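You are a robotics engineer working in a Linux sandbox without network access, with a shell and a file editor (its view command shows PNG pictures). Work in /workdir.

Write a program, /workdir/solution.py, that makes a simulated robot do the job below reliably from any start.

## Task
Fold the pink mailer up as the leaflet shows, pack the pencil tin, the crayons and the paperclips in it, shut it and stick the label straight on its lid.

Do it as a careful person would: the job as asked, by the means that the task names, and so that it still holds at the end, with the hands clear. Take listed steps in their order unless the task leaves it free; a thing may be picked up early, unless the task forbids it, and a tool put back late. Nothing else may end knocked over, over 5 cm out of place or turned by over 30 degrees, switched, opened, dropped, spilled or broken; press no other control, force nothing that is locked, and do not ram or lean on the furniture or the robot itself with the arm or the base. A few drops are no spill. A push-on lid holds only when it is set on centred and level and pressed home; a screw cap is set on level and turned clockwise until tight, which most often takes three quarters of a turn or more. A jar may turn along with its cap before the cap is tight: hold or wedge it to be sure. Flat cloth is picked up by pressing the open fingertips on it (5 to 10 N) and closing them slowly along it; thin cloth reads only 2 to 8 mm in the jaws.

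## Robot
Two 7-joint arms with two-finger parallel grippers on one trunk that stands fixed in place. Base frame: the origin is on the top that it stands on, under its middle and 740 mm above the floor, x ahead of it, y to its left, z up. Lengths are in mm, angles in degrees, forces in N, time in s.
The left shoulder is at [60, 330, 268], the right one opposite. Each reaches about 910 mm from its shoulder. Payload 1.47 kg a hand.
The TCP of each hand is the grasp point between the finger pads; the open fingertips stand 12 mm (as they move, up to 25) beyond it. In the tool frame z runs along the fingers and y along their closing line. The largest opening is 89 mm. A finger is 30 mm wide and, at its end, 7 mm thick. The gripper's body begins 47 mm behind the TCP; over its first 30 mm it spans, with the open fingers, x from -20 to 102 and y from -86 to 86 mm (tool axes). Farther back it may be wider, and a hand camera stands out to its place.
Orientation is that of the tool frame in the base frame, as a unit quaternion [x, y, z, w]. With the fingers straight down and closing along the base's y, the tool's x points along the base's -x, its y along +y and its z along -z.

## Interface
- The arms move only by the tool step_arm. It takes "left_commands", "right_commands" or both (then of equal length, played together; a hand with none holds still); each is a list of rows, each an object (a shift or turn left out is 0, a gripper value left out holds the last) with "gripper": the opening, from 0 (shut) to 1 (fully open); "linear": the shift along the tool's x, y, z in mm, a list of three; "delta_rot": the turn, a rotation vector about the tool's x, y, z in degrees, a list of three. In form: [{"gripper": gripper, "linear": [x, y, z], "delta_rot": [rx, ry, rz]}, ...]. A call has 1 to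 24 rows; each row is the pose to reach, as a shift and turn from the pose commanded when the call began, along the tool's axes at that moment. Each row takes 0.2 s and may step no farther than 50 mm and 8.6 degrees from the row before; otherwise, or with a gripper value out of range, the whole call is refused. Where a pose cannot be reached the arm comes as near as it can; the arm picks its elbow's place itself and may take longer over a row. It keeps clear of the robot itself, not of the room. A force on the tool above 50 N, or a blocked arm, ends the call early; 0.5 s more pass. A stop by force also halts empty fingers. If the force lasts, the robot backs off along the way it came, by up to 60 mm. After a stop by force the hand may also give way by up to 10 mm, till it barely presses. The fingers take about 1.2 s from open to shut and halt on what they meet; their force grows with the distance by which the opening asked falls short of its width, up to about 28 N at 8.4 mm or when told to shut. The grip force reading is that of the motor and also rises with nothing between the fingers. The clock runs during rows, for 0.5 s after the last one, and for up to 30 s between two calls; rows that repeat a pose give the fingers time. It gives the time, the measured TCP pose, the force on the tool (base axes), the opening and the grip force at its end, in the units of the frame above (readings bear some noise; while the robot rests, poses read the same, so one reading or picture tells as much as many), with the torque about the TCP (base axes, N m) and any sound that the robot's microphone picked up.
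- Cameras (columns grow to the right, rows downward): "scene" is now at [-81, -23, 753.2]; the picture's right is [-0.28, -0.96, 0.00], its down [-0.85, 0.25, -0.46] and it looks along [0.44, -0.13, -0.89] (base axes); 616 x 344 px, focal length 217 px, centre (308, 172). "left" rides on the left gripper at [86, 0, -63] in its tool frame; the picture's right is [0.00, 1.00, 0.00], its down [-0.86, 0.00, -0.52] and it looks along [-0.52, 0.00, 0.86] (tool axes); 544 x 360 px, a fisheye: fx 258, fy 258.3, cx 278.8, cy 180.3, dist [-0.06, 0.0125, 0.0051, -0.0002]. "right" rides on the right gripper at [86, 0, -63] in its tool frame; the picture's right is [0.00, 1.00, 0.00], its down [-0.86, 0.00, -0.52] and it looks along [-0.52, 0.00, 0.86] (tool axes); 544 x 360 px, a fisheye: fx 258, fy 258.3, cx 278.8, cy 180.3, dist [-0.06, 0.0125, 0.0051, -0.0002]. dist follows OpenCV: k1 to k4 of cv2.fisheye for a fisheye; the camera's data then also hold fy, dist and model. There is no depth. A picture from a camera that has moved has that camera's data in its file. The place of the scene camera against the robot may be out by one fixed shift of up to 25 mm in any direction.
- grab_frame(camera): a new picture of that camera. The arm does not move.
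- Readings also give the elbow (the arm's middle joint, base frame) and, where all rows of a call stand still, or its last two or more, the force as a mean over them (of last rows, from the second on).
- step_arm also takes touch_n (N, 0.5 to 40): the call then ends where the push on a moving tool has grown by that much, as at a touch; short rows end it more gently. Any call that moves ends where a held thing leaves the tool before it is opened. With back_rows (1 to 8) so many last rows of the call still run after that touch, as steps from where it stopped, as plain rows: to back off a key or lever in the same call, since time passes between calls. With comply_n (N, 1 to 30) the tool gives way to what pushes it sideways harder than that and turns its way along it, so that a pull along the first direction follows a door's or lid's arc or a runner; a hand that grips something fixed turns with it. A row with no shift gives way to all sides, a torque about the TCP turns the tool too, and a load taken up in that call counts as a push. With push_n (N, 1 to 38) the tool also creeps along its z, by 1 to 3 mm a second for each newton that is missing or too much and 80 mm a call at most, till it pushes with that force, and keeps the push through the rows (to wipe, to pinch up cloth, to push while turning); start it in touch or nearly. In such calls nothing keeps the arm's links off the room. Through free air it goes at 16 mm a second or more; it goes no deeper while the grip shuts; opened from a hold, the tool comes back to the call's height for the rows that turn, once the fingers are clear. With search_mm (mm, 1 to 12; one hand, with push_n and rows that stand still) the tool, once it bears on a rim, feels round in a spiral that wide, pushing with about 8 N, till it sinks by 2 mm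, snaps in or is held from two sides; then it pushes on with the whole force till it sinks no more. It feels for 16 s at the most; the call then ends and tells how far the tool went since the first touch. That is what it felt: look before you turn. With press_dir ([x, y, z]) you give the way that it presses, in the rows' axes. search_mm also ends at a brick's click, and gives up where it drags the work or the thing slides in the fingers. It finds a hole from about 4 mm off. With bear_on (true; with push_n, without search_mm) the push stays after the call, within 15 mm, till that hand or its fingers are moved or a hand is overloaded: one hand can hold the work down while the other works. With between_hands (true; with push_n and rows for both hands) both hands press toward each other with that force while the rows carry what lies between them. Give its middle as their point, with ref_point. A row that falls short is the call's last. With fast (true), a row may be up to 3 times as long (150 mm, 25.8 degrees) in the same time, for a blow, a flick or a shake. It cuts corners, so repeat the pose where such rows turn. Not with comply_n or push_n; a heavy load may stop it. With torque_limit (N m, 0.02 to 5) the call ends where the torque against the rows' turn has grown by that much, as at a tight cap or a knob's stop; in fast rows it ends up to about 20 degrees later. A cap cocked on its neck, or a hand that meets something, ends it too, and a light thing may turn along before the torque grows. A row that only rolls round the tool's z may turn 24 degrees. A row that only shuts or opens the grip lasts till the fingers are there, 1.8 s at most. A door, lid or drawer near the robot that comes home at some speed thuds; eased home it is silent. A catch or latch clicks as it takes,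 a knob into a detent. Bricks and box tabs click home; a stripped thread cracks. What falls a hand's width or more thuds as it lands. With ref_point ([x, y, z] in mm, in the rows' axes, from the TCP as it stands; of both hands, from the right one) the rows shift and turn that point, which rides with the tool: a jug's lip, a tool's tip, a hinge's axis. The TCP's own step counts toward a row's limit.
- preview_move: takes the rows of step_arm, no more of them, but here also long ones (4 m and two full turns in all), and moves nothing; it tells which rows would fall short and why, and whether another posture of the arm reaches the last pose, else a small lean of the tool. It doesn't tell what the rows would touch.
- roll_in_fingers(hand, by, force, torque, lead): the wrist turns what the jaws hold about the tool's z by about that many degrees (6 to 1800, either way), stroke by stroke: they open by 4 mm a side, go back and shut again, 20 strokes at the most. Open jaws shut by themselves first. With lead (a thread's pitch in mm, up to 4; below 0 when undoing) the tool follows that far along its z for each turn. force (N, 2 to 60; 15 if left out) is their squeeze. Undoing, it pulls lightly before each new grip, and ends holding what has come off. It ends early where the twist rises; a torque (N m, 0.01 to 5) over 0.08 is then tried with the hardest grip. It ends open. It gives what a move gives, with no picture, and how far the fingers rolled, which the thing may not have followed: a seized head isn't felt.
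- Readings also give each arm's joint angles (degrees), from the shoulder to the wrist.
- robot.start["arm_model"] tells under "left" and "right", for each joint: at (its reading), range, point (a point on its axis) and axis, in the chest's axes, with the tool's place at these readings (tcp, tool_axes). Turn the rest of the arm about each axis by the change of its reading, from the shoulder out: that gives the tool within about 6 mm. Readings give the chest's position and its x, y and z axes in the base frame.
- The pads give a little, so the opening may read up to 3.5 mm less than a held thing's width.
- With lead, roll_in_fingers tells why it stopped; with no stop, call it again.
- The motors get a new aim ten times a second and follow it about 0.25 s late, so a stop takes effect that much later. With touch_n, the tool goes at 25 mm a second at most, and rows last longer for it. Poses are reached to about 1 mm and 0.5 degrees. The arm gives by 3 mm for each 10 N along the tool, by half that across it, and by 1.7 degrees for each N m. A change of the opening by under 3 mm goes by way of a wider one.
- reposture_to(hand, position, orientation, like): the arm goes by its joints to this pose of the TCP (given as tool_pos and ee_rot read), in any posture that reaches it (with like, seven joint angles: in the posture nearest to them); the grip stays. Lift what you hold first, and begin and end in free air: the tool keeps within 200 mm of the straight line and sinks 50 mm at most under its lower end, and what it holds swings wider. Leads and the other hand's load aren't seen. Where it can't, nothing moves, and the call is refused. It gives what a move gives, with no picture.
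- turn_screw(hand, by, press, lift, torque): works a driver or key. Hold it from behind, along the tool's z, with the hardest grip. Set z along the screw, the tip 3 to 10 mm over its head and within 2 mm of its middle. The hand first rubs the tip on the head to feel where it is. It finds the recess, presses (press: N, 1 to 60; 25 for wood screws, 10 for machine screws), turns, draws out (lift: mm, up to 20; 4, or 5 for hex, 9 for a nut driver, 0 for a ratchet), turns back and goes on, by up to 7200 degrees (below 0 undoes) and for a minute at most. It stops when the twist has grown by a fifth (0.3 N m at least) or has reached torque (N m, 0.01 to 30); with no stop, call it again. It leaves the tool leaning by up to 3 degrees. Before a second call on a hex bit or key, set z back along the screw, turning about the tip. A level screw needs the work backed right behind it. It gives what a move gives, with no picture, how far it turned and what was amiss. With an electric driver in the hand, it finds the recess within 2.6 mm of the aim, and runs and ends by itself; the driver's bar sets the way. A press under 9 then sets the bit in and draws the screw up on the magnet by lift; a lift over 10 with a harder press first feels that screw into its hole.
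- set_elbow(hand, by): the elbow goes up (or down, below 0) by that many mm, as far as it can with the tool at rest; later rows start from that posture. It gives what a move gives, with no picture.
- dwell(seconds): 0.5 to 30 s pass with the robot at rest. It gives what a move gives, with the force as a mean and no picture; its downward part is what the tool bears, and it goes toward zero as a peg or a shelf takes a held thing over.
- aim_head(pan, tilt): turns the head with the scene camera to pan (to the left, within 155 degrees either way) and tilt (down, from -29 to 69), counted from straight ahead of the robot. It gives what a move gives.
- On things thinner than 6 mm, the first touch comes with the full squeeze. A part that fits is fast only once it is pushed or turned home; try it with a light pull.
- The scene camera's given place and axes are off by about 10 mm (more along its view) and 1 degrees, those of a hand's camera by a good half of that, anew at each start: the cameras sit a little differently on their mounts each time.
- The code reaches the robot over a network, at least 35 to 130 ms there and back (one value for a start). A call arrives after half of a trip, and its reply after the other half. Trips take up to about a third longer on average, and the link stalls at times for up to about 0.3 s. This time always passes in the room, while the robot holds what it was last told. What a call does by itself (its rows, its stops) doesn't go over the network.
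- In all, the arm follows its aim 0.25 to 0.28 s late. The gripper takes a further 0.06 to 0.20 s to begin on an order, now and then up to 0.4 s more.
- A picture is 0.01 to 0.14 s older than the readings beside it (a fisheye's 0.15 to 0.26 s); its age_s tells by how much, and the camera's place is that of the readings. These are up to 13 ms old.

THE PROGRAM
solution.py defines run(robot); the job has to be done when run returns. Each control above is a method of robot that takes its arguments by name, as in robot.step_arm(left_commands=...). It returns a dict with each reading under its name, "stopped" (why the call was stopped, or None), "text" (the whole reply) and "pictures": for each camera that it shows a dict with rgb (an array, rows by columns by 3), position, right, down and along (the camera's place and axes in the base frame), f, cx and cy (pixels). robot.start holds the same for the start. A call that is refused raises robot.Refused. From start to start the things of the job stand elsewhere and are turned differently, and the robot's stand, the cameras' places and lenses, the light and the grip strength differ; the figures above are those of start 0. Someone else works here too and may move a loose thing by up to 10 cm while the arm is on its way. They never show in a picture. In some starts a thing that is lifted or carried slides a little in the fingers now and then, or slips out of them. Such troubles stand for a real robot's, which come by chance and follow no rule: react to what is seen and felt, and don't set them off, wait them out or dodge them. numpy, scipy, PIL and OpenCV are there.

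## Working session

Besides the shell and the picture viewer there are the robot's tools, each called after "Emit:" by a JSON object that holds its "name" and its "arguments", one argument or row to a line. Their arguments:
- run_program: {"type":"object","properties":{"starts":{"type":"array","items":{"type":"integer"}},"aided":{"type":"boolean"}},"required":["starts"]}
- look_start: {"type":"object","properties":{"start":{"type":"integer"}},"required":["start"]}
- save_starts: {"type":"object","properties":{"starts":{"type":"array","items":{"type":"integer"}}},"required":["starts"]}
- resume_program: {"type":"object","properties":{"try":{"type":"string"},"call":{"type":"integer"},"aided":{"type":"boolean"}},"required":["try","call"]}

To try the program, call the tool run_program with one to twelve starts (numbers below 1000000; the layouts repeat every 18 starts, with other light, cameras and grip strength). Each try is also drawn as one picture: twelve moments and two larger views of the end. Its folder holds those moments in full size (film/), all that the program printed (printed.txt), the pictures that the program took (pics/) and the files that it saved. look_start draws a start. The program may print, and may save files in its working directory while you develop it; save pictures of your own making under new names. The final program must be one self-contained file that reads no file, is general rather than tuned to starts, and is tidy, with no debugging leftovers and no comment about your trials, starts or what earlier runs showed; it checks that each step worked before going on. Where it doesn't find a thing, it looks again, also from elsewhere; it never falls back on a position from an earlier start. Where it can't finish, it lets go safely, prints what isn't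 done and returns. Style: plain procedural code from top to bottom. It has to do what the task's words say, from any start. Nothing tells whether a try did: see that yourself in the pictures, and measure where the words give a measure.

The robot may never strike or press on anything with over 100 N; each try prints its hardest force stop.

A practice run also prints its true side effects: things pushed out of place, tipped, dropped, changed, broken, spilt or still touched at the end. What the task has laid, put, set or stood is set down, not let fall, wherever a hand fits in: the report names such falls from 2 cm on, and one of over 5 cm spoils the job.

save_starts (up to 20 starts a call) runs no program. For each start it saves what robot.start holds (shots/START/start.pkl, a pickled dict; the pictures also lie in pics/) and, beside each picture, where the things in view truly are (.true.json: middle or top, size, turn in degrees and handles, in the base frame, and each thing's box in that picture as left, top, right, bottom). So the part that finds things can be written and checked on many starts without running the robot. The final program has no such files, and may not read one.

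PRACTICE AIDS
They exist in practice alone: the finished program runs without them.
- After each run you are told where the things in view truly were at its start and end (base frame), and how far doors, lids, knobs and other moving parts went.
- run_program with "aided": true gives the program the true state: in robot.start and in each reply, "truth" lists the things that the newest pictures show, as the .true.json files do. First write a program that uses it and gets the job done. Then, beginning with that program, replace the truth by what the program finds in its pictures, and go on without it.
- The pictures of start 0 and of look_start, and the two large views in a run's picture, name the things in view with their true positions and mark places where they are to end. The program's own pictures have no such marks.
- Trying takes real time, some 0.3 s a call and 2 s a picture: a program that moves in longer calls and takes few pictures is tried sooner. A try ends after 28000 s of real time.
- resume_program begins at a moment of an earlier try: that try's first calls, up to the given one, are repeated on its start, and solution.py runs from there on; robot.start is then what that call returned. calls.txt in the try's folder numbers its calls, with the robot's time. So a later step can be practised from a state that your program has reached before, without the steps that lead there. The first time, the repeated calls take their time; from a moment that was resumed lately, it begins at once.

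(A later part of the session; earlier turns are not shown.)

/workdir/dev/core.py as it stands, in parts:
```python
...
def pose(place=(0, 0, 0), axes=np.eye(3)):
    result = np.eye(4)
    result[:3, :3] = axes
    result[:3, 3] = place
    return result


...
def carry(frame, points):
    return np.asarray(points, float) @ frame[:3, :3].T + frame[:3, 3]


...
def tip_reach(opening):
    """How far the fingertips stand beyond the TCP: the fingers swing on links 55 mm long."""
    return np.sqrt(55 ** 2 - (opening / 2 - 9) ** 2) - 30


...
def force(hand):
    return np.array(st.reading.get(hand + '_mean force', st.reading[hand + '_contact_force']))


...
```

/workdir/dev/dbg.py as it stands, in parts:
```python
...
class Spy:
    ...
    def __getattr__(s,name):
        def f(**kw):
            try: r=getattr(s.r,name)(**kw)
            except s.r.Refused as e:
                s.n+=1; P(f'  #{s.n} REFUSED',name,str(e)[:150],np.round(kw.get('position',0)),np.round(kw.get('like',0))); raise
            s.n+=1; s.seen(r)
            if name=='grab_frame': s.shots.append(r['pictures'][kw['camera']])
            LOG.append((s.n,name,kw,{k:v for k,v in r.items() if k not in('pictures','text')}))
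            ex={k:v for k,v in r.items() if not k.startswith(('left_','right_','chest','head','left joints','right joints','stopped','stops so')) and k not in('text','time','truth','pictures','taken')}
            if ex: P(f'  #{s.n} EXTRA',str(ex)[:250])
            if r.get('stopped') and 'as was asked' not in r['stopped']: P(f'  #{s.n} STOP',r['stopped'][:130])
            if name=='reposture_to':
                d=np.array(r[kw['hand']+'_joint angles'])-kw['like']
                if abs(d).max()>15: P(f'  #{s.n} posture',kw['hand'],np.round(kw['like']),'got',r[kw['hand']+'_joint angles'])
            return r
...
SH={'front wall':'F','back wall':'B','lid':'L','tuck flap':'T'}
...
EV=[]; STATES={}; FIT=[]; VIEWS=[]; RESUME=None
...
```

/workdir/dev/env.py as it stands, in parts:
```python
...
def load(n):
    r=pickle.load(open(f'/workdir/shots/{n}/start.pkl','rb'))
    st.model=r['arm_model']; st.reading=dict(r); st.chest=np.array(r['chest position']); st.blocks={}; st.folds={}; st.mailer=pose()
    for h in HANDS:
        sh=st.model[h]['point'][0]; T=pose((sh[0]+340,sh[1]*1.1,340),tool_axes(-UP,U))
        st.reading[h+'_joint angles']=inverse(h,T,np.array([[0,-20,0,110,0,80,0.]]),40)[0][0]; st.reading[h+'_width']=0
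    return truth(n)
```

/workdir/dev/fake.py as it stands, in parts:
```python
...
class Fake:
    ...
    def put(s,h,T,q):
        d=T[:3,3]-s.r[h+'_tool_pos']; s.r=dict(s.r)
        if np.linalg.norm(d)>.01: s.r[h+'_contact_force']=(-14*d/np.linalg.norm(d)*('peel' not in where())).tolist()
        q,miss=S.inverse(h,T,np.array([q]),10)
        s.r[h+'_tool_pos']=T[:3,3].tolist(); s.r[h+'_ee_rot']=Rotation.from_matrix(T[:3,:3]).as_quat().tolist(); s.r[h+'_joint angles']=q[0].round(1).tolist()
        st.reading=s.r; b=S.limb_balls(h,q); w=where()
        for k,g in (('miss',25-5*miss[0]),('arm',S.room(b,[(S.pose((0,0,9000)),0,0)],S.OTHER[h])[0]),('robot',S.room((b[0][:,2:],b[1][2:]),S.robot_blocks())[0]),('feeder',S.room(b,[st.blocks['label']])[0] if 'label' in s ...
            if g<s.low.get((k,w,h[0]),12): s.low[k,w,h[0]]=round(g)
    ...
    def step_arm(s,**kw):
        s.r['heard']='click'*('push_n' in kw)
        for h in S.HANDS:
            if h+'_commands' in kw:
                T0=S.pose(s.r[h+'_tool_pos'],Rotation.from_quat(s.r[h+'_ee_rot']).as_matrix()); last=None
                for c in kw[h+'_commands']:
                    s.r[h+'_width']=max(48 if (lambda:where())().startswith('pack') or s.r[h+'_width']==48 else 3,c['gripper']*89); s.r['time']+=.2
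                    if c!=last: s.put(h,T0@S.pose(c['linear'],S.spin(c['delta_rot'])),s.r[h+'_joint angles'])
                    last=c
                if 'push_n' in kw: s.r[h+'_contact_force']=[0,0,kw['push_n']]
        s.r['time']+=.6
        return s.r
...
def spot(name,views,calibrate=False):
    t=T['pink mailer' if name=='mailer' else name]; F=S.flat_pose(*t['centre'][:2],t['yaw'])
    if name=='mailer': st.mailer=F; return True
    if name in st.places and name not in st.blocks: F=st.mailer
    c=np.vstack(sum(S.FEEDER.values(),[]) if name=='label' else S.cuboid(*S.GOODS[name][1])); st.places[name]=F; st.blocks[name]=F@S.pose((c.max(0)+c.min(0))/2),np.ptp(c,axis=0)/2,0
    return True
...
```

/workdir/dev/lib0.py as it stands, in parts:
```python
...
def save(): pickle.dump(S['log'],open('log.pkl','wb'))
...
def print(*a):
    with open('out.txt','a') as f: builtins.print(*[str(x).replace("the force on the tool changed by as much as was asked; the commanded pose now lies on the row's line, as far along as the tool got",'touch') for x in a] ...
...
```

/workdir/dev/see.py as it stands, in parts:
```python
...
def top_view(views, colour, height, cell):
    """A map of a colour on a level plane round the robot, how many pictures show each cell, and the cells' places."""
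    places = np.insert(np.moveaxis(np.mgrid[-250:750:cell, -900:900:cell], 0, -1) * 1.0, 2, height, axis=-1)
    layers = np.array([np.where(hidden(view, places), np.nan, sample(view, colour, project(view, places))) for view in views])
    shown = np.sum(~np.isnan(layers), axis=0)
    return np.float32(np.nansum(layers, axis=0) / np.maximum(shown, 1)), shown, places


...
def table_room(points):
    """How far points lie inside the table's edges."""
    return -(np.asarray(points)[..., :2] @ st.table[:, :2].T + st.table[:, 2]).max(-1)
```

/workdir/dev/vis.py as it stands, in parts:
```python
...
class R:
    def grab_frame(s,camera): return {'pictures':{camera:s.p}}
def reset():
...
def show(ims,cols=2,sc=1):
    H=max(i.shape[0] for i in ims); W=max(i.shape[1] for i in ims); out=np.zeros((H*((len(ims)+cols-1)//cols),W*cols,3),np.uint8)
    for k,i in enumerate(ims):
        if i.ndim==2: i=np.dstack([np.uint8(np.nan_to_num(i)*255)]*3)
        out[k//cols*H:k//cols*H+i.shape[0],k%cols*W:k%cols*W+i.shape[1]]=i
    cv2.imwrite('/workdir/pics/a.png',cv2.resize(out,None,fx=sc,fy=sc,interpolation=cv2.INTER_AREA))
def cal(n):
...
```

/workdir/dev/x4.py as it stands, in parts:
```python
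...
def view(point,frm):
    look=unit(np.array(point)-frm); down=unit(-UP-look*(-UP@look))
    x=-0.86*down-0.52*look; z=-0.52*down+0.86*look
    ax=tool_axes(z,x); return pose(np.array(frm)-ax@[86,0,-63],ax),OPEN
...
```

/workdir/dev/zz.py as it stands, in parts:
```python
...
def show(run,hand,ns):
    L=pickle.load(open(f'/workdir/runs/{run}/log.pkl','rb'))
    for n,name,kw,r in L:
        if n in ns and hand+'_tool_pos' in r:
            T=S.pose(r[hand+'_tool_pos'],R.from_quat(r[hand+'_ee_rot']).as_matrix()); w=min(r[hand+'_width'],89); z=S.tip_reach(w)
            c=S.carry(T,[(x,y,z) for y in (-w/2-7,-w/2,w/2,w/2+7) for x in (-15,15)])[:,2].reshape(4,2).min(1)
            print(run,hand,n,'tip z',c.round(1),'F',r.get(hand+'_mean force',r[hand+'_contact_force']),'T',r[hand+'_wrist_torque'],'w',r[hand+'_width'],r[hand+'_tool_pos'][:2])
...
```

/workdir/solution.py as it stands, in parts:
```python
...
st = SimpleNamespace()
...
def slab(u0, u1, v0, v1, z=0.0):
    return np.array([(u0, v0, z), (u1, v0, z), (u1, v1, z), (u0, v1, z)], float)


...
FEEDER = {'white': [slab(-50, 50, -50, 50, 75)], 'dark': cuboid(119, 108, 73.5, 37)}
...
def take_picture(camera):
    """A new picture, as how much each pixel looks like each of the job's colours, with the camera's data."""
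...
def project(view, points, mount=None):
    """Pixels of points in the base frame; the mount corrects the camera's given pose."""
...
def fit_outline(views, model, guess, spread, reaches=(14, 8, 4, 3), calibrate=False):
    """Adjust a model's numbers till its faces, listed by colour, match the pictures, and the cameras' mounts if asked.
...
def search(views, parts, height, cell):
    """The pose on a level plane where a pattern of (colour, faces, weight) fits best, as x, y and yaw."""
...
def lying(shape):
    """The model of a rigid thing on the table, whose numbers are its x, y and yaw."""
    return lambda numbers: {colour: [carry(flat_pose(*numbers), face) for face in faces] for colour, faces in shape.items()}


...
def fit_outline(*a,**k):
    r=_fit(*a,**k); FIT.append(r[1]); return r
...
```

View /workdir/runs/059_start4/film.png

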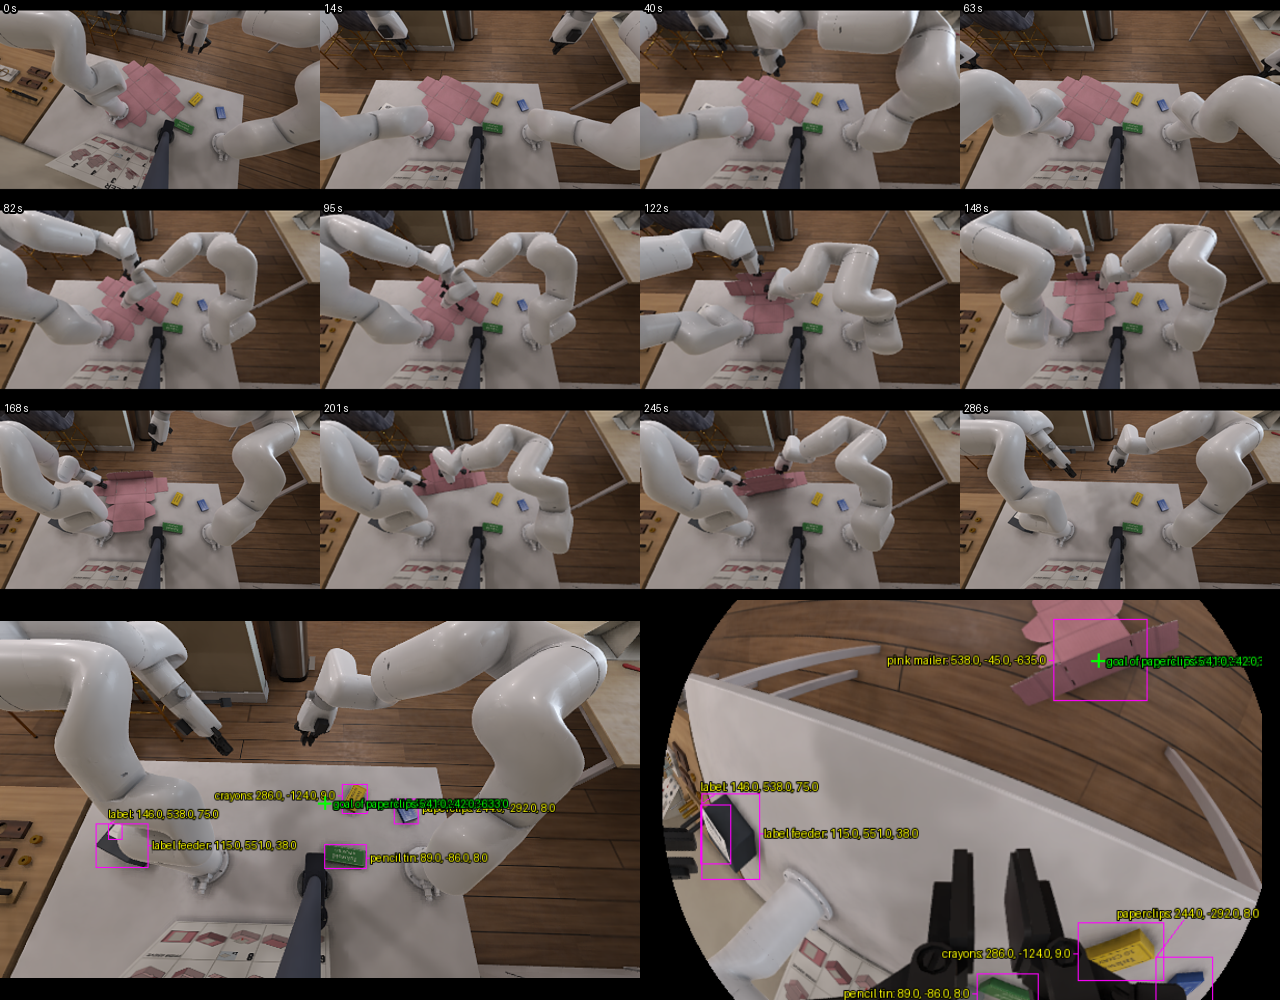

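```bash
cd /workdir && cat dev/lg.py | head -40; cat dev/env.py; cat > dev/lg.py <<'E'
"""python dev/lg.py run_dir from to : calls with tip positions in the mailer frame"""
import sys,pickle,numpy as np
sys.path.insert(0,'/workdir'); import solution as S
from scipy.spatial.transform import Rotation as R
d='/workdir/runs/'+sys.argv[1]; L=pickle.load(open(d+'/log.pkl','rb')); EV,ST=pickle.load(open(d+'/ev.pkl','rb'))
a,b=int(sys.argv[2]),int(sys.argv[3]); J=len(sys.argv)>4; last={}
for n,name,kw,r in L:
    tr={S.SH[t['name'].replace('pink mailer ','')]:t['now'] for t in r.get('truth',[]) if t['name'].replace('pink mailer ','') in S.SH}
    ch=' '.join(f'{k}{v:.0f}' for k,v in tr.items() if abs(v-last.get(k,0))>1.5); last.update({k:v for k,v in tr.items() if abs(v-last.get(k,0))>1.5})
    if not a<=n<=b or name=='grab_frame': continue
    M=[e for e in EV if e['n']<=n][-1]['mailer']; out=''
    hs=[h for h in S.HANDS if h+'_commands' in kw or kw.get('hand')==h]
    for h in hs:
        T=S.pose(r[h+'_tool_pos'],R.from_quat(r[h+'_ee_rot']).as_matrix()); w=r[h+'_width']; tip=S.carry(np.linalg.inv(M)@T,(0,0,S.tip_reach(min(w,89))))
        F=M[:3,:3].T@r.get(h+'_mean force',r[h+'_contact_force'])
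        out+=f"{h[0].upper()} tip{tip.round(1).tolist()} w{w:.0f} F{F.round(1).tolist()}".replace(', ',',')+(' '+str(np.round(r[h+'_joint angles']).astype(int).tolist()).replace(', ',',') if J else '')
    print(n,name[:4],f"{r['time']:.0f}",out,' '.join(k for k in kw if k.endswith('_n')),ch,(r.get('stopped') or '')[:40],r.get('heard',''))
E
python dev/lg.py 059_start4 126 137 j; python dev/lg.py 059_start0 37 49; python dev/lg.py 059_start0 68 77
```

```text
import pickle,sys,numpy as np
L=pickle.load(open(f'/workdir/runs/{sys.argv[1]}/log.pkl','rb'))
for n,name,kw,r in L:
    if int(sys.argv[2])<=n<=int(sys.argv[3]):
        h=kw.get('hand') or ('left' if 'left_commands' in kw else 'right')
        c=kw.get(h+'_commands',[])
        print(n,name,h,len(c),{k:np.round(v,1).tolist() for k,v in c[-1].items()} if c else '',{k:v for k,v in kw.items() if 'commands' not in k and k not in('like','orientation','position','hand')},'t',r.get('time'),r.get('stopped'),r.get(h+'_tool_pos'),r.get(h+'_width'),r.get(h+'_contact_force'),r.get(h+'_wrist_torque'))
        for t in r.get('truth',[]):
            if t['name']=='pink mailer': print('     ',{k:t[k] for k in('centre','yaw','tilt')})
import sys,pickle,json,glob,numpy as np
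sys.path.insert(0,'/workdir')
import solution as S
from solution import *
def truth(s):
    T={}
    for f in glob.glob(f'/workdir/runs/014_start{s}/*.pkl'):
        try:
            d=pickle.load(open(f,'rb'))
            for t in (d[2].values() if isinstance(d[2],dict) else d[2]): T[t['name']]=t
        except Exception as e: pass
    for f in glob.glob(f'/workdir/shots/{s}/pics/*.true.json'):
        for t in json.load(open(f))['things']: T[t['name']]=t
    return T
def load(n):
    r=pickle.load(open(f'/workdir/shots/{n}/start.pkl','rb'))
    st.model=r['arm_model']; st.reading=dict(r); st.chest=np.array(r['chest position']); st.blocks={}; st.folds={}; st.mailer=pose()
    for h in HANDS:
        sh=st.model[h]['point'][0]; T=pose((sh[0]+340,sh[1]*1.1,340),tool_axes(-UP,U))
        st.reading[h+'_joint angles']=inverse(h,T,np.array([[0,-20,0,110,0,80,0.]]),40)[0][0]; st.reading[h+'_width']=0
    return truth(n)
126 step 252 R tip[-136.0,-25.0,113.5] w0 F[0.9,-1.3,-0.6] [49,20,-11,111,39,45,-2]  -fe87  
127 repo 254 R tip[-170.8,0.5,135.0] w0 F[0.4,0.6,0.4] [38,12,-1,117,26,45,7]    
128 step 256 R tip[-169.7,-1.3,10.6] w0 F[0.2,-0.3,0.6] [36,27,4,119,34,30,-4]    
129 step 258 R tip[-168.7,-2.2,2.9] w0 F[-1.8,4.5,20.2] [35,28,5,119,36,28,-6] push_n comply_n   
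130 step 259 L tip[170.6,0.4,17.2] w0 F[0.4,-3.2,3.4] [-23,4,-4,150,41,47,-56]  -t2  
131 step 261 L tip[170.6,1.0,118.5] w0 F[-0.3,0.1,0.0] [-24,-13,-5,148,30,63,-43]  -t0  
132 repo 263 L tip[532.8,29.0,457.6] w0 F[0.2,-1.0,1.0] [-47,-20,0,105,-29,80,28]    thud, thud
133 repo 266 L tip[562.6,-156.1,296.9] w0 F[-0.0,0.7,0.1] [-44,-5,-13,127,-87,5,64]    
134 repo 268 L tip[173.7,141.2,134.1] w0 F[-0.1,-0.1,0.8] [-32,10,-34,150,-146,-69,100]    
135 step 270 L tip[130.0,141.3,23.1] w0 F[-0.0,0.4,0.7] [-37,32,-24,155,-126,-54,74]    
136 step 274 L tip[64.9,40.2,27.3] w0 F[-0.1,0.3,0.4] [1,37,-17,116,-143,-63,103]    
137 dwel 278     
38 step 70 R tip[-30.4,-108.7,9.6] w88 F[0.1,0.7,0.0]    
39 step 72 R tip[-30.6,-106.2,6.2] w88 F[-0.2,0.1,0.8]    
40 step 72 R tip[-30.6,-102.7,5.5] w88 F[0.3,-0.4,-0.1]    
41 step 73 R tip[-30.3,-99.7,4.5] w88 F[-0.4,-0.2,0.7]    
42 step 74 R tip[-30.1,-96.3,4.8] w88 F[-0.3,0.1,0.5]    
43 step 76 R tip[-29.7,-92.1,5.6] w89 F[-0.7,-2.4,3.8]    
44 step 78 R tip[-29.5,-86.4,5.7] w89 F[-0.2,-1.8,3.0]    
45 step 79 R tip[-29.7,-82.7,5.7] w89 F[0.1,-2.6,4.7]    
46 step 81 R tip[-29.6,-76.6,5.6] w89 F[-0.3,-2.6,4.6]    
47 step 82 R tip[-29.5,-71.7,5.6] w89 F[0.0,-2.7,4.6]    
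48 step 86 R tip[-30.1,-52.5,39.5] w88 F[-0.1,-0.0,-0.2]    
49 step 88 R tip[-29.8,-102.5,37.6] w88 F[-0.4,0.1,-0.3]    
69 step 120 R tip[-30.8,-108.7,10.4] w89 F[0.6,-0.2,0.5]    
70 step 120 R tip[-30.2,-105.3,7.4] w89 F[0.2,0.1,-0.3]    
71 step 122 R tip[-30.1,-102.0,5.2] w89 F[0.1,0.2,-0.6]    
72 step 122 R tip[-29.8,-99.2,5.2] w89 F[-0.2,0.0,0.2]    
73 step 123 R tip[-29.8,-96.1,4.2] w89 F[0.4,-0.1,-0.1]    
74 step 125 R tip[-29.9,-94.2,5.4] w89 F[-1.4,-7.3,-0.1]    
75 step 126 R tip[-29.9,-93.6,6.9] w89 F[-2.3,-13.4,-0.1]  F3  
76 step 130 R tip[-29.9,-70.9,55.7] w89 F[-2.9,-11.1,5.9]  F45  
77 step 132 R tip[-31.1,-102.1,38.3] w89 F[0.1,0.7,0.5]  F21  
```

```bash
cd /workdir && python - <<'E'
import pickle,numpy as np
L=pickle.load(open('runs/059_start4/log.pkl','rb'))
for n,name,kw,r in L:
    if 128<=n<=133:
        print(n,name,r['time'],[ (r[h+'_tool_pos'],r[h+'_contact_force']) for h in ('left','right')],[(t['centre'],t['yaw'],t['tilt']) for t in r['truth'] if t['name']=='pink mailer'])
E
python dev/lg.py 059_start4 60 107 j | cut -c1-150; ls runs/059_start4/film runs/059_start4/pics | head -60 | tr '\n' ' '
```

```text
128 step_arm 255.9 [([373.6, 397.7, 24.3], [3.6, 3.0, 31.2]), ([450.4, 41.1, 33.4], [0.2, 0.3, 0.6])] [([406.0, 213.0, 2.0], 103.0, 0)]
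129 step_arm 258.1 [([373.5, 397.7, 24.3], [3.6, 3.2, 30.3]), ([450.9, 41.9, 25.6], [-1.9, -2.0, 28.2])] [([406.0, 213.0, 2.0], 103.0, 0)]
130 step_arm 259.3 [([367.0, 392.3, 38.0], [3.0, 1.1, 3.4]), ([451.0, 42.0, 23.4], [-1.6, -1.7, 29.2])] [([406.0, 213.0, 5.0], 103.0, 10)]
131 step_arm 260.6 [([366.5, 392.1, 139.3], [0.0, -0.3, 0.0]), ([444.5, 37.4, -6.4], [-0.2, 0.1, -0.2])] [([396.0, 85.0, -374.0], 131.0, 96)]
132 reposture_to 263.2 [([260.8, 713.4, 478.1], [0.9, 0.4, 1.0]), ([444.0, 37.2, -8.3], [-0.1, -0.6, -0.6])] [([538.0, -45.0, -635.0], 135.0, 133)]
133 reposture_to 265.5 [([420.2, 779.4, 310.1], [-0.7, -0.2, 0.1]), ([444.1, 37.2, -8.3], [0.1, -0.2, 0.5])] [([538.0, -45.0, -635.0], 135.0, 133)]
60 step 113 L tip[31.9,-63.6,47.3] w3 F[-0.5,1.1,5.8] [33,1,-20,145,0,34,108]    
61 repo 116 R tip[15.9,101.0,140.6] w0 F[0.6,-0.1,-0.1] [97,14,-33,121,46,29,114]    
62 step 117 R tip[13.7,98.1,14.8] w0 F[0.6,0.7,0.3] [87,30,-20,118,75,22,88]    
63 step 119 R tip[14.4,97.8,9.7] w0 F[-2.7,2.3,16.5] [86,31,-19,118,77,21,86] push_n comply_n   
64 step 122 L tip[32.5,22.6,167.6] w3 F[5.1,-3.3,2.3] [33,-31,-14,151,-9,59,121]  B70 F21  
65 dwel 126     
66 step 127 L tip[31.1,-42.0,118.8] w3 F[2.8,-0.5,2.0] [33,-13,-19,145,-6,48,113]  B34 F56  
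67 step 128 R tip[9.2,100.6,19.3] w0 F[0.1,0.7,0.5] [87,29,-21,120,72,22,90]    
68 step 129 R tip[9.9,100.8,43.6] w0 F[0.3,-0.4,0.1] [89,25,-23,121,67,23,96]    
69 step 130 R tip[-80.4,101.6,134.7] w0 F[0.5,-0.5,1.0] [92,-1,-32,138,39,25,112]    
70 step 132 L tip[30.1,-63.9,47.2] w3 F[-0.5,0.9,3.8] [33,2,-20,144,1,34,108]  F89 B10 L-3  
71 step 136 L tip[31.4,-32.0,32.2] w3 F[-1.7,-1.8,7.0] [91,37,-45,177,23,-52,135]  F139 +fe-3 -fe-3  
72 dwel 140   +fe-6 -fe-6  
73 step 143 L tip[29.5,-69.8,47.4] w3 F[-1.5,0.2,4.1] [80,21,-70,134,30,51,85]  F82 +fe-1 -fe-1 B11  
74 repo 145 R tip[-69.7,19.5,138.3] w0 F[0.0,0.2,0.4] [54,11,-1,120,23,36,120]    
75 step 146 R tip[-67.9,20.6,11.7] w0 F[-0.9,-0.0,-0.5] [51,26,5,122,34,20,108]    
76 step 148 R tip[-67.7,21.0,7.8] w0 F[-1.5,1.5,8.2] [50,26,5,122,35,18,108] push_n comply_n   
77 step 150 L tip[29.7,-69.7,48.1] w40 F[-0.3,-0.2,0.0] [80,21,-70,134,30,51,85]  F80  
78 step 152 L tip[31.1,-69.6,71.1] w40 F[-0.3,-0.7,0.6] [87,17,-77,134,24,52,89]    
79 step 153 L tip[32.2,-71.8,156.8] w40 F[0.1,0.2,-0.3] [112,18,-106,128,20,66,91]    
80 step 154 L tip[31.8,-71.4,156.4] w0 F[0.1,0.2,-0.0] [112,17,-104,127,19,67,91]    
81 repo 156 L tip[99.5,-20.3,173.4] w0 F[0.9,0.2,-0.4] [43,-12,-52,132,14,76,38]    
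82 repo 159 L tip[176.2,-8.4,136.9] w0 F[0.1,-0.0,0.7] [-25,-15,-4,146,29,65,-40]    
83 step 160 L tip[176.5,-6.9,9.0] w0 F[0.2,-0.3,0.9] [-23,6,-3,150,42,45,-57]    
84 step 162 L tip[176.6,-6.7,3.4] w0 F[-1.3,3.5,23.2] [-23,7,-4,150,44,45,-59] push_n comply_n   
85 step 164 R tip[-69.3,21.3,27.2] w0 F[0.6,-0.4,-0.4] [51,24,3,122,32,22,110]    
86 step 165 R tip[-69.5,21.5,133.1] w0 F[0.1,0.2,-0.1] [54,11,-1,120,23,36,120]    
87 repo 167 R tip[-175.3,-84.8,240.8] w0 F[-0.9,0.5,0.8] [32,19,0,88,20,78,74]    
88 dwel 168     
92 step 171 R tip[-179.9,-83.6,252.0] w89 F[-0.0,-0.1,-0.0] [32,19,0,88,20,77,74]    
93 repo 174 R tip[-123.2,215.0,105.1] w89 F[0.2,0.9,0.0] [-5,-28,80,143,39,42,129]    
94 step 175 R tip[-122.9,215.2,16.0] w89 F[-0.0,-1.3,1.0] [-34,-26,115,144,50,26,122]  -w-2  
95 step 180 R tip[-116.6,-96.7,104.4] w89 F[0.1,1.1,0.2] [0,32,42,111,6,30,134]  +t3 -w1  
96 step 183 R tip[-185.0,107.2,171.1] w89 F[-0.1,-0.5,-0.2] [-3,-30,52,147,53,46,96]  L1  
97 step 185 R tip[-180.8,106.4,160.2] w0 F[-0.1,0.0,0.1] [-3,-30,52,147,53,46,96]    
98 repo 188 R tip[-175.2,-85.3,240.2] w0 F[0.2,-0.0,0.3] [32,20,1,86,20,79,73]  B60  
99 dwel 189     
103 repo 191 R tip[-91.3,107.7,428.4] w0 F[-0.9,0.2,-1.2] [50,14,6,63,8,106,120]    
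104 repo 193 R tip[-64.5,263.5,248.8] w0 F[0.6,0.7,0.2] [74,-7,4,117,0,70,156]    
105 step 198 R tip[-63.5,-107.5,180.1] w0 F[-0.3,0.8,-0.4] [55,39,-8,68,0,67,128]  L6  
106 step 201 R tip[-23.0,6.3,42.6] w0 F[-6.7,10.6,18.9] [65,36,-7,97,-3,42,140]  B142 L1 +be-10 -be-9  
107 dwel 207   B148 +be-28 -be-28  
runs/059_start4/film: 00_0s.png 01_14s.png 02_40s.png 03_63s.png 04_82s.png 05_95s.png 06_122s.png 07_148s.png 08_168s.png 09_201s.png 10_245s.png 11_286s.png  runs/059_start4/pics: 000_left.json 000_left.png 000_right.json 000_right.png 000_scene.json 000_scene.png 009_scene.json 009_scene.png 010_left.json 010_left.png 011_right.json 011_right.png 015_left.json 015_left.png 018_left.json 018_left.png 022_left.json 022_left.png 027_right.json 027_right.png 031_right.json 031_right.png 034_right.json 034_right.png 041_scene.json 041_scene.png 042_left.json 042_left.png 043_right.json 043_right.png 054_left.json 054_left.png 055_scene.json 055_scene.png 111_right.json 111_right.png 112_scene.json 112_scene.png 113_left.json 113_left.png 123_right.json 123_right.png 124_scene.json 124_scene.png 125_left.json 
```

```bash
cd /workdir && python dev/lg.py 059_start14 219 242 | cut -c1-150; python dev/lg.py 059_start0 211 240 | cut -c1-150
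```

```text
219 step 423 L tip[63.9,124.5,312.8] w0 F[-0.3,0.6,-0.1]  B86  
220 step 424 L tip[63.9,124.8,317.1] w64 F[-0.1,-0.2,0.1]    
221 repo 427 L tip[138.7,34.9,326.0] w64 F[0.3,-0.9,0.3]    
222 repo 429 L tip[251.4,-13.6,142.9] w64 F[-0.6,-0.0,-0.5]    
223 step 430 L tip[253.7,-15.9,83.7] w64 F[0.0,-0.2,0.0]  +o41  
224 step 435 L tip[80.2,-14.3,62.1] w61 F[3.7,0.6,2.4]  +i34 +fe90 +o90 +be90 B85  
225 step 437 L tip[82.6,-12.2,36.8] w57 F[2.7,-0.3,3.4]  +i37  
226 step 439 L tip[89.7,-12.7,24.1] w43 F[2.9,-0.5,4.6]  +i52 stopped in row 4 (left hand): the held t 
227 step 440 L tip[89.2,-12.6,23.9] w43 F[1.6,-1.0,2.2]    
228 step 441 L tip[96.5,-12.0,18.4] w28 F[2.8,0.9,8.4]  +i66  
229 step 443 L tip[100.4,-11.9,18.6] w22 F[1.0,0.5,10.1]  +i84  
230 step 443 L tip[100.8,-11.9,18.5] w22 F[2.1,1.2,11.0]  +i86  
231 step 446 L tip[102.1,-11.7,18.8] w16 F[5.8,4.7,19.6]  +i101  
232 step 448 L tip[102.2,-11.8,18.8] w16 F[3.9,3.1,15.3] push_n   
233 step 451 L tip[101.6,-13.9,10.2] w16 F[6.2,3.8,21.3] push_n +i103  
234 step 454 L tip[101.5,-14.7,7.7] w15 F[11.3,7.7,34.0] push_n   
235 step 457 L tip[101.5,-15.0,7.6] w15 F[10.8,6.2,35.6] push_n +i104  
236 step 459 L tip[104.3,-11.8,9.6] w19 F[0.2,-0.3,0.0]    
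237 step 460 L tip[104.3,-11.9,10.1] w33 F[0.0,0.3,0.1]    
238 step 461 L tip[104.6,-11.8,34.2] w33 F[-1.3,-0.1,0.6]    
239 step 462 L tip[107.2,-11.5,139.6] w33 F[1.2,0.3,0.2]    
240 step 463 R tip[-43.6,-62.5,44.9] w17 F[-0.3,-0.1,0.2]    
241 step 464 R tip[-43.6,-63.5,71.4] w17 F[0.3,-0.3,-0.3]  L1  
242 step 466 R tip[-45.8,-62.7,175.0] w17 F[0.5,-0.3,-0.5]    
211 step 414 L tip[64.2,125.1,311.4] w0 F[-0.3,0.1,-0.3]  -be86 B87  
212 step 416 L tip[64.2,125.1,315.7] w64 F[-0.0,0.1,0.2]    
213 repo 418 L tip[138.9,31.1,322.3] w64 F[-0.2,0.5,0.6]    
214 repo 421 L tip[250.9,-13.6,143.3] w64 F[0.9,-0.3,0.4]    
215 step 422 L tip[252.7,-14.7,81.7] w64 F[-0.8,-1.0,0.1]  +o48  
216 step 427 L tip[80.6,-12.9,62.5] w62 F[0.6,-0.4,1.4]  +i22 +o90 +fe90 +be90  
217 step 428 L tip[82.0,-12.0,36.4] w56 F[-0.6,-0.3,1.4]  +i32  
218 step 430 L tip[88.8,-11.2,23.8] w42 F[-1.6,-1.0,1.1]  +i49  
219 step 431 L tip[95.1,-11.9,18.9] w27 F[-2.3,2.2,8.6]  +i65  
220 step 433 L tip[101.5,-12.8,18.6] w18 F[-1.5,1.1,9.8]  +i97  
221 step 434 L tip[103.9,-13.0,17.7] w9 F[1.4,0.9,10.1]  +i109  
222 step 436 L tip[104.0,-12.3,9.2] w12 F[0.1,-0.2,-0.4]  +i100 B85  
223 step 439 L tip[101.9,-13.0,6.5] w13 F[3.5,3.5,13.6] push_n +i93  click, click
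224 step 441 L tip[104.7,-12.0,18.4] w19 F[-0.1,0.6,0.0]    
225 step 442 L tip[104.4,-12.0,18.5] w10 F[-0.2,-0.2,-0.1]    
226 step 443 R tip[-44.0,-62.4,46.6] w40 F[0.2,0.0,0.1]    
227 step 444 R tip[-44.0,-62.1,71.4] w40 F[0.2,0.6,-0.1]    
228 step 445 R tip[-44.9,-61.6,156.7] w40 F[-0.4,-0.5,-0.2]    
229 step 447 R tip[-44.1,-62.0,160.6] w64 F[-0.2,-0.2,-0.0]    
230 repo 449 R tip[-250.9,-14.2,143.2] w64 F[-0.5,-0.9,0.0]    
231 step 451 R tip[-252.0,-15.1,83.1] w64 F[0.4,-0.2,0.4]    
232 step 455 R tip[-80.2,-13.6,62.8] w62 F[-1.9,-0.0,1.4]  -t75 -i25 -fe90 -o90 -be90  
233 step 457 R tip[-82.1,-12.7,36.6] w56 F[-0.9,-0.9,2.0]  -i36 -t94  
234 step 458 R tip[-88.9,-12.9,23.8] w42 F[-0.7,-0.3,2.4]  -i51 -t96  
235 step 460 R tip[-97.4,-12.8,15.9] w27 F[-0.1,0.2,3.4]  -i68  
236 step 461 R tip[-102.5,-13.4,15.9] w18 F[1.7,-0.1,8.2]  -i98 -t74  
237 step 462 R tip[-104.7,-13.2,15.6] w9 F[-2.0,-0.2,6.7]  -i109 -t71  
238 step 465 R tip[-104.5,-12.3,9.0] w12 F[-1.1,-0.1,0.5]  -i103 -t77  
239 step 468 R tip[-103.9,-12.9,6.4] w12 F[-2.9,4.8,13.7] push_n -i92 -t87  click, click
240 step 470 R tip[-104.7,-12.3,22.7] w19 F[-0.0,0.1,0.1]    
```

```bash
cd /workdir && cat > dev/ser.py <<'E'
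import sys,pickle,numpy as np
sys.path.insert(0,'/workdir'); import solution as S
d='/workdir/runs/'+sys.argv[1]; L=pickle.load(open(d+'/log.pkl','rb')); a,b=int(sys.argv[2]),int(sys.argv[3])
for k in sys.argv[4:]:
    o=[];last=None
    for n,name,kw,r in L:
        if a<=n<=b and name!='grab_frame':
            for t in r.get('truth',[]):
                if S.SH.get(t['name'].replace('pink mailer ',''))==k and t['now']!=last: o.append(f"{r['time']:.0f}:{t['now']}"); last=t['now']
    print(k,' '.join(o))
E
python dev/ser.py 059_start0 125 226 B F -o; python dev/ser.py 059_start14 135 242 B F +t
```

```text
B 224:66.9 231:143.1 236:148.4 243:85.9 245:85.8 259:75.1 290:74.8 298:77.0 303:76.5 320:76.1 367:76.6 382:77.0 404:91.8 414:86.9 418:86.8 422:86.7 427:86.3 428:85.9 430:86.0 433:85.8 434:85.5 436:85.1 439:85.0
F 224:79.6 231:79.3 273:71.5 278:71.4 311:72.2 316:71.9 320:71.8 360:89.4 361:89.8 363:89.9 404:90.0 413:89.9 427:89.8 431:89.9 433:90.0 434:90.1 436:89.8 439:89.9
-o 224:-0.1 228:-0.2 231:-0.1 286:-0.0 333:0.2 337:-0.0 344:94.3 349:94.5 360:50.5 363:50.3 366:50.2 367:50.1 369:50.0 374:49.9 386:49.8 404:49.7 431:49.6 442:49.5
B 244:142.9 249:148.4 255:85.8 270:75.3 275:74.8 300:74.1 313:74.0 376:74.2 402:74.5 410:74.6 413:91.4 423:86.5 424:86.2 427:85.6 429:85.3 430:85.2 435:84.7 437:84.9 439:85.4 440:85.5 441:85.7 443:85.6 446:85.4
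F 241:79.5 244:79.3 283:72.3 288:71.3 300:71.2 322:72.7 326:72.4 331:72.3 370:90.4 371:89.8 376:89.7 378:89.8 388:90.1 389:89.8 394:89.9 399:89.8 413:89.9 423:89.8 435:89.7 440:89.8 441:89.7 454:89.8 459:89.7
+t 266:0.1 296:1.2 297:1.3 298:1.4 370:1.5 371:1.2 382:1.0 384:0.8 388:19.5 389:6.3 394:36.6 399:37.0 402:18.4
```

```bash
cd /workdir && cat dev/vis.py; cat > dev/lk.py <<'E'
"""offline access to lookNNN.pkl"""
import sys,pickle,numpy as np,cv2
sys.path.insert(0,'/workdir'); import solution as S
from solution import *
from PIL import Image
class R:
    def grab_frame(s,camera): return {'pictures':{camera:s.shots.pop(0)}}
def lk(run,n,state=True):
    d=pickle.load(open(f'/workdir/runs/{run}/look{n:03d}.pkl','rb'))
    if state: vars(st).update(d['st'])
    st.reading=d['reading']; st.robot=R(); st.robot.shots=list(d['shots']); lk.d=d
    return [take_picture(c) for c in d['cams']]
def draw(view,faces=None,colour=None,scale=1):
    im=np.uint8(np.clip(view.rgb*200,0,255)) if colour is None else np.uint8(np.repeat(view.looks[colour][...,None],3,2)*255)
    im=cv2.resize(im,None,fx=scale,fy=scale)
    for f in faces or []:
        rim=np.linspace(f,np.roll(f,-1,0),8,endpoint=False,axis=1).reshape(-1,3)
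        cv2.polylines(im,[np.int32(((project(view,rim)+.5)*scale-.5).clip(-3000,3000)*16)],True,(0,255,0),1,cv2.LINE_AA,4)
    return im
def show(ims,cols=2):
    h=max(i.shape[0] for i in ims); w=max(i.shape[1] for i in ims); o=np.zeros((h*-(-len(ims)//cols),w*cols,3),np.uint8)
    for k,i in enumerate(ims): o[k//cols*h:k//cols*h+i.shape[0],k%cols*w:k%cols*w+i.shape[1]]=i
    Image.fromarray(o).save('/workdir/pics/a.png')
E
ls runs/059_start3/*.pkl; cat > /tmp/a.py <<'E'
import sys; sys.path.insert(0,'/workdir/dev'); from lk import *
v=lk('059_start3',35); t=lk.d['truth']['label']; print(t)
m=lying(FEEDER)([*t['centre'][:2],t['yaw']]); f=m['white']+m['dark']
v2=lk('059_start3',47)
show([draw(v[1],f),draw(v[1],None,'white'),draw(v[1],None,'dark'),draw(v2[1],f)])
for vs in (v,v2):
    print(fit_outline(vs,lying(FEEDER),np.array([*t['centre'][:2],t['yaw']]),(40,40,20),(8,5,3)))
    print(search(vs, [('white', FEEDER['white'], 0.4), ('dark', [slab(-59, 59, 52, 91), slab(-59, -52, -25, 52), slab(52, 59, -25, 52)], 0.6)], 75, 5))
E
python /tmp/a.py
```

```text
import sys; sys.path.insert(0,'/workdir/dev')
from env import *
import time
np.set_printoptions(precision=1,suppress=True,linewidth=200)
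class R:
    def grab_frame(s,camera): return {'pictures':{camera:s.p}}
def reset():
    load(0); st.robot=R(); st.casts={}; st.mounts={c:np.zeros(6) for c in('scene','left','right')}
def pic(f,cam=None):
    d=pickle.load(open(f,'rb')); p=st.robot.p=d[0]
    if cam is None:
        cam='scene' if 'dist' not in p else min(HANDS,key=lambda h:np.linalg.norm(np.array(d[1][h+'_tool_pos'])-p['position']))
    st.reading=d[1]; v=take_picture(cam); v.raw=p['rgb']; v.reading=d[1]; v.T=d[2]; return v
def draw(v,faces,colour=None,reach=3,sc=2):
    im=cv2.resize(np.clip(v.raw[:,:,::-1]*(200/np.percentile(v.raw,95)),0,255).astype(np.uint8),None,fx=sc,fy=sc,interpolation=cv2.INTER_CUBIC)
    for p in outline_marks(v,faces)[1]: cv2.circle(im,tuple(np.int32((p+.5)*sc)),1,(0,0,255),-1)
    if colour:
        for p in find_edges(v,colour,faces,reach).pixels: cv2.circle(im,tuple(np.int32((p+.5)*sc)),1,(0,255,0),-1)
    return im
def show(ims,cols=2,sc=1):
    H=max(i.shape[0] for i in ims); W=max(i.shape[1] for i in ims); out=np.zeros((H*((len(ims)+cols-1)//cols),W*cols,3),np.uint8)
    for k,i in enumerate(ims):
        if i.ndim==2: i=np.dstack([np.uint8(np.nan_to_num(i)*255)]*3)
        out[k//cols*H:k//cols*H+i.shape[0],k%cols*W:k%cols*W+i.shape[1]]=i
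    cv2.imwrite('/workdir/pics/a.png',cv2.resize(out,None,fx=sc,fy=sc,interpolation=cv2.INTER_AREA))
def cal(n):
    reset(); T=truth(n); d=f'/workdir/runs/014_start{n}/'
    vs=[pic(d+f+'.pkl') for f in ['scene','park_left','park_right']+[f'cal_{h}{i}' for h in HANDS for i in range(3)]]
    st.table=find_table(vs[:3]); F=mailer_faces({}); g,s=search(vs[:3],[('pink',F,1)],2,8)
    b,q2=fit_outline(vs,lying({'pink':F}),g,(50,50,10),(16,10,6,4,3),calibrate=True)
    st.table=find_table(vs[:3]); st.q=q2
    return vs,b,T
runs/059_start3/ev.pkl
runs/059_start3/log.pkl
runs/059_start3/look009.pkl
runs/059_start3/look012.pkl
runs/059_start3/look015.pkl
runs/059_start3/look018.pkl
runs/059_start3/look022.pkl
runs/059_start3/look025.pkl
runs/059_start3/look028.pkl
runs/059_start3/look035.pkl
runs/059_start3/look041.pkl
runs/059_start3/look047.pkl
{'name': 'label', 'centre': [97.0, 487.0, 75.0], 'size': [100.0, 100.0, 0.0], 'yaw': 99.0, 'tilt': 0, 'foot_top_z': [74.0, 76.0], 't': 63.0}
(array([ 96.79401198, 487.81488023,  99.33954055]), np.float64(0.7783251231527094))
[-195.  -75.  352.]
(array([ 97.92806331, 484.33941439,  99.45935949]), np.float64(0.6583333333333333))
[210. 375.  88.]
```

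View /workdir/pics/a.png

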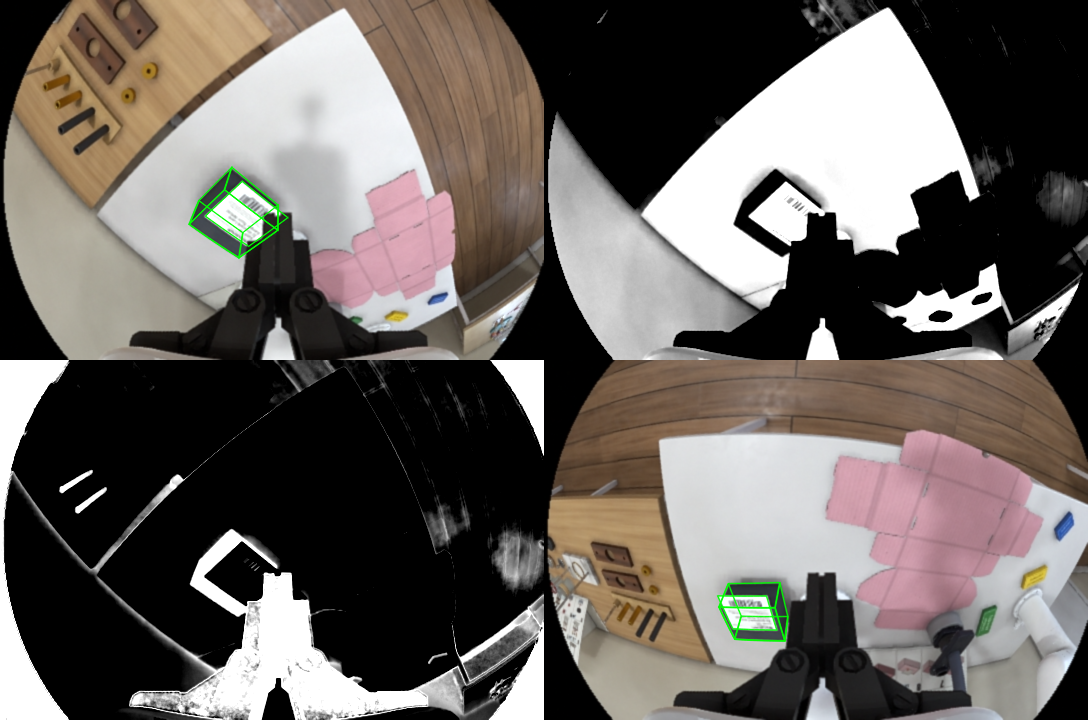

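```bash
cd /workdir && cat > /tmp/a.py <<'E'
import sys; sys.path.insert(0,'/workdir/dev'); from lk import *
ims=[]
for n in (35,47):
    v=lk('059_start3',n)
    for vs in (v,v[:1],v[1:2]):
        w,s,p=top_view(vs,'white',75,5); d=top_view(vs,'dark',75,5)[0]
        im=np.uint8(np.dstack([d*255,w*200,(s==0)*150+(table_room(p)<0)*100])); ims.append(im[::-1,::-1].copy())
show(ims,3)
E
python /tmp/a.py
```

```text
(no output)
```

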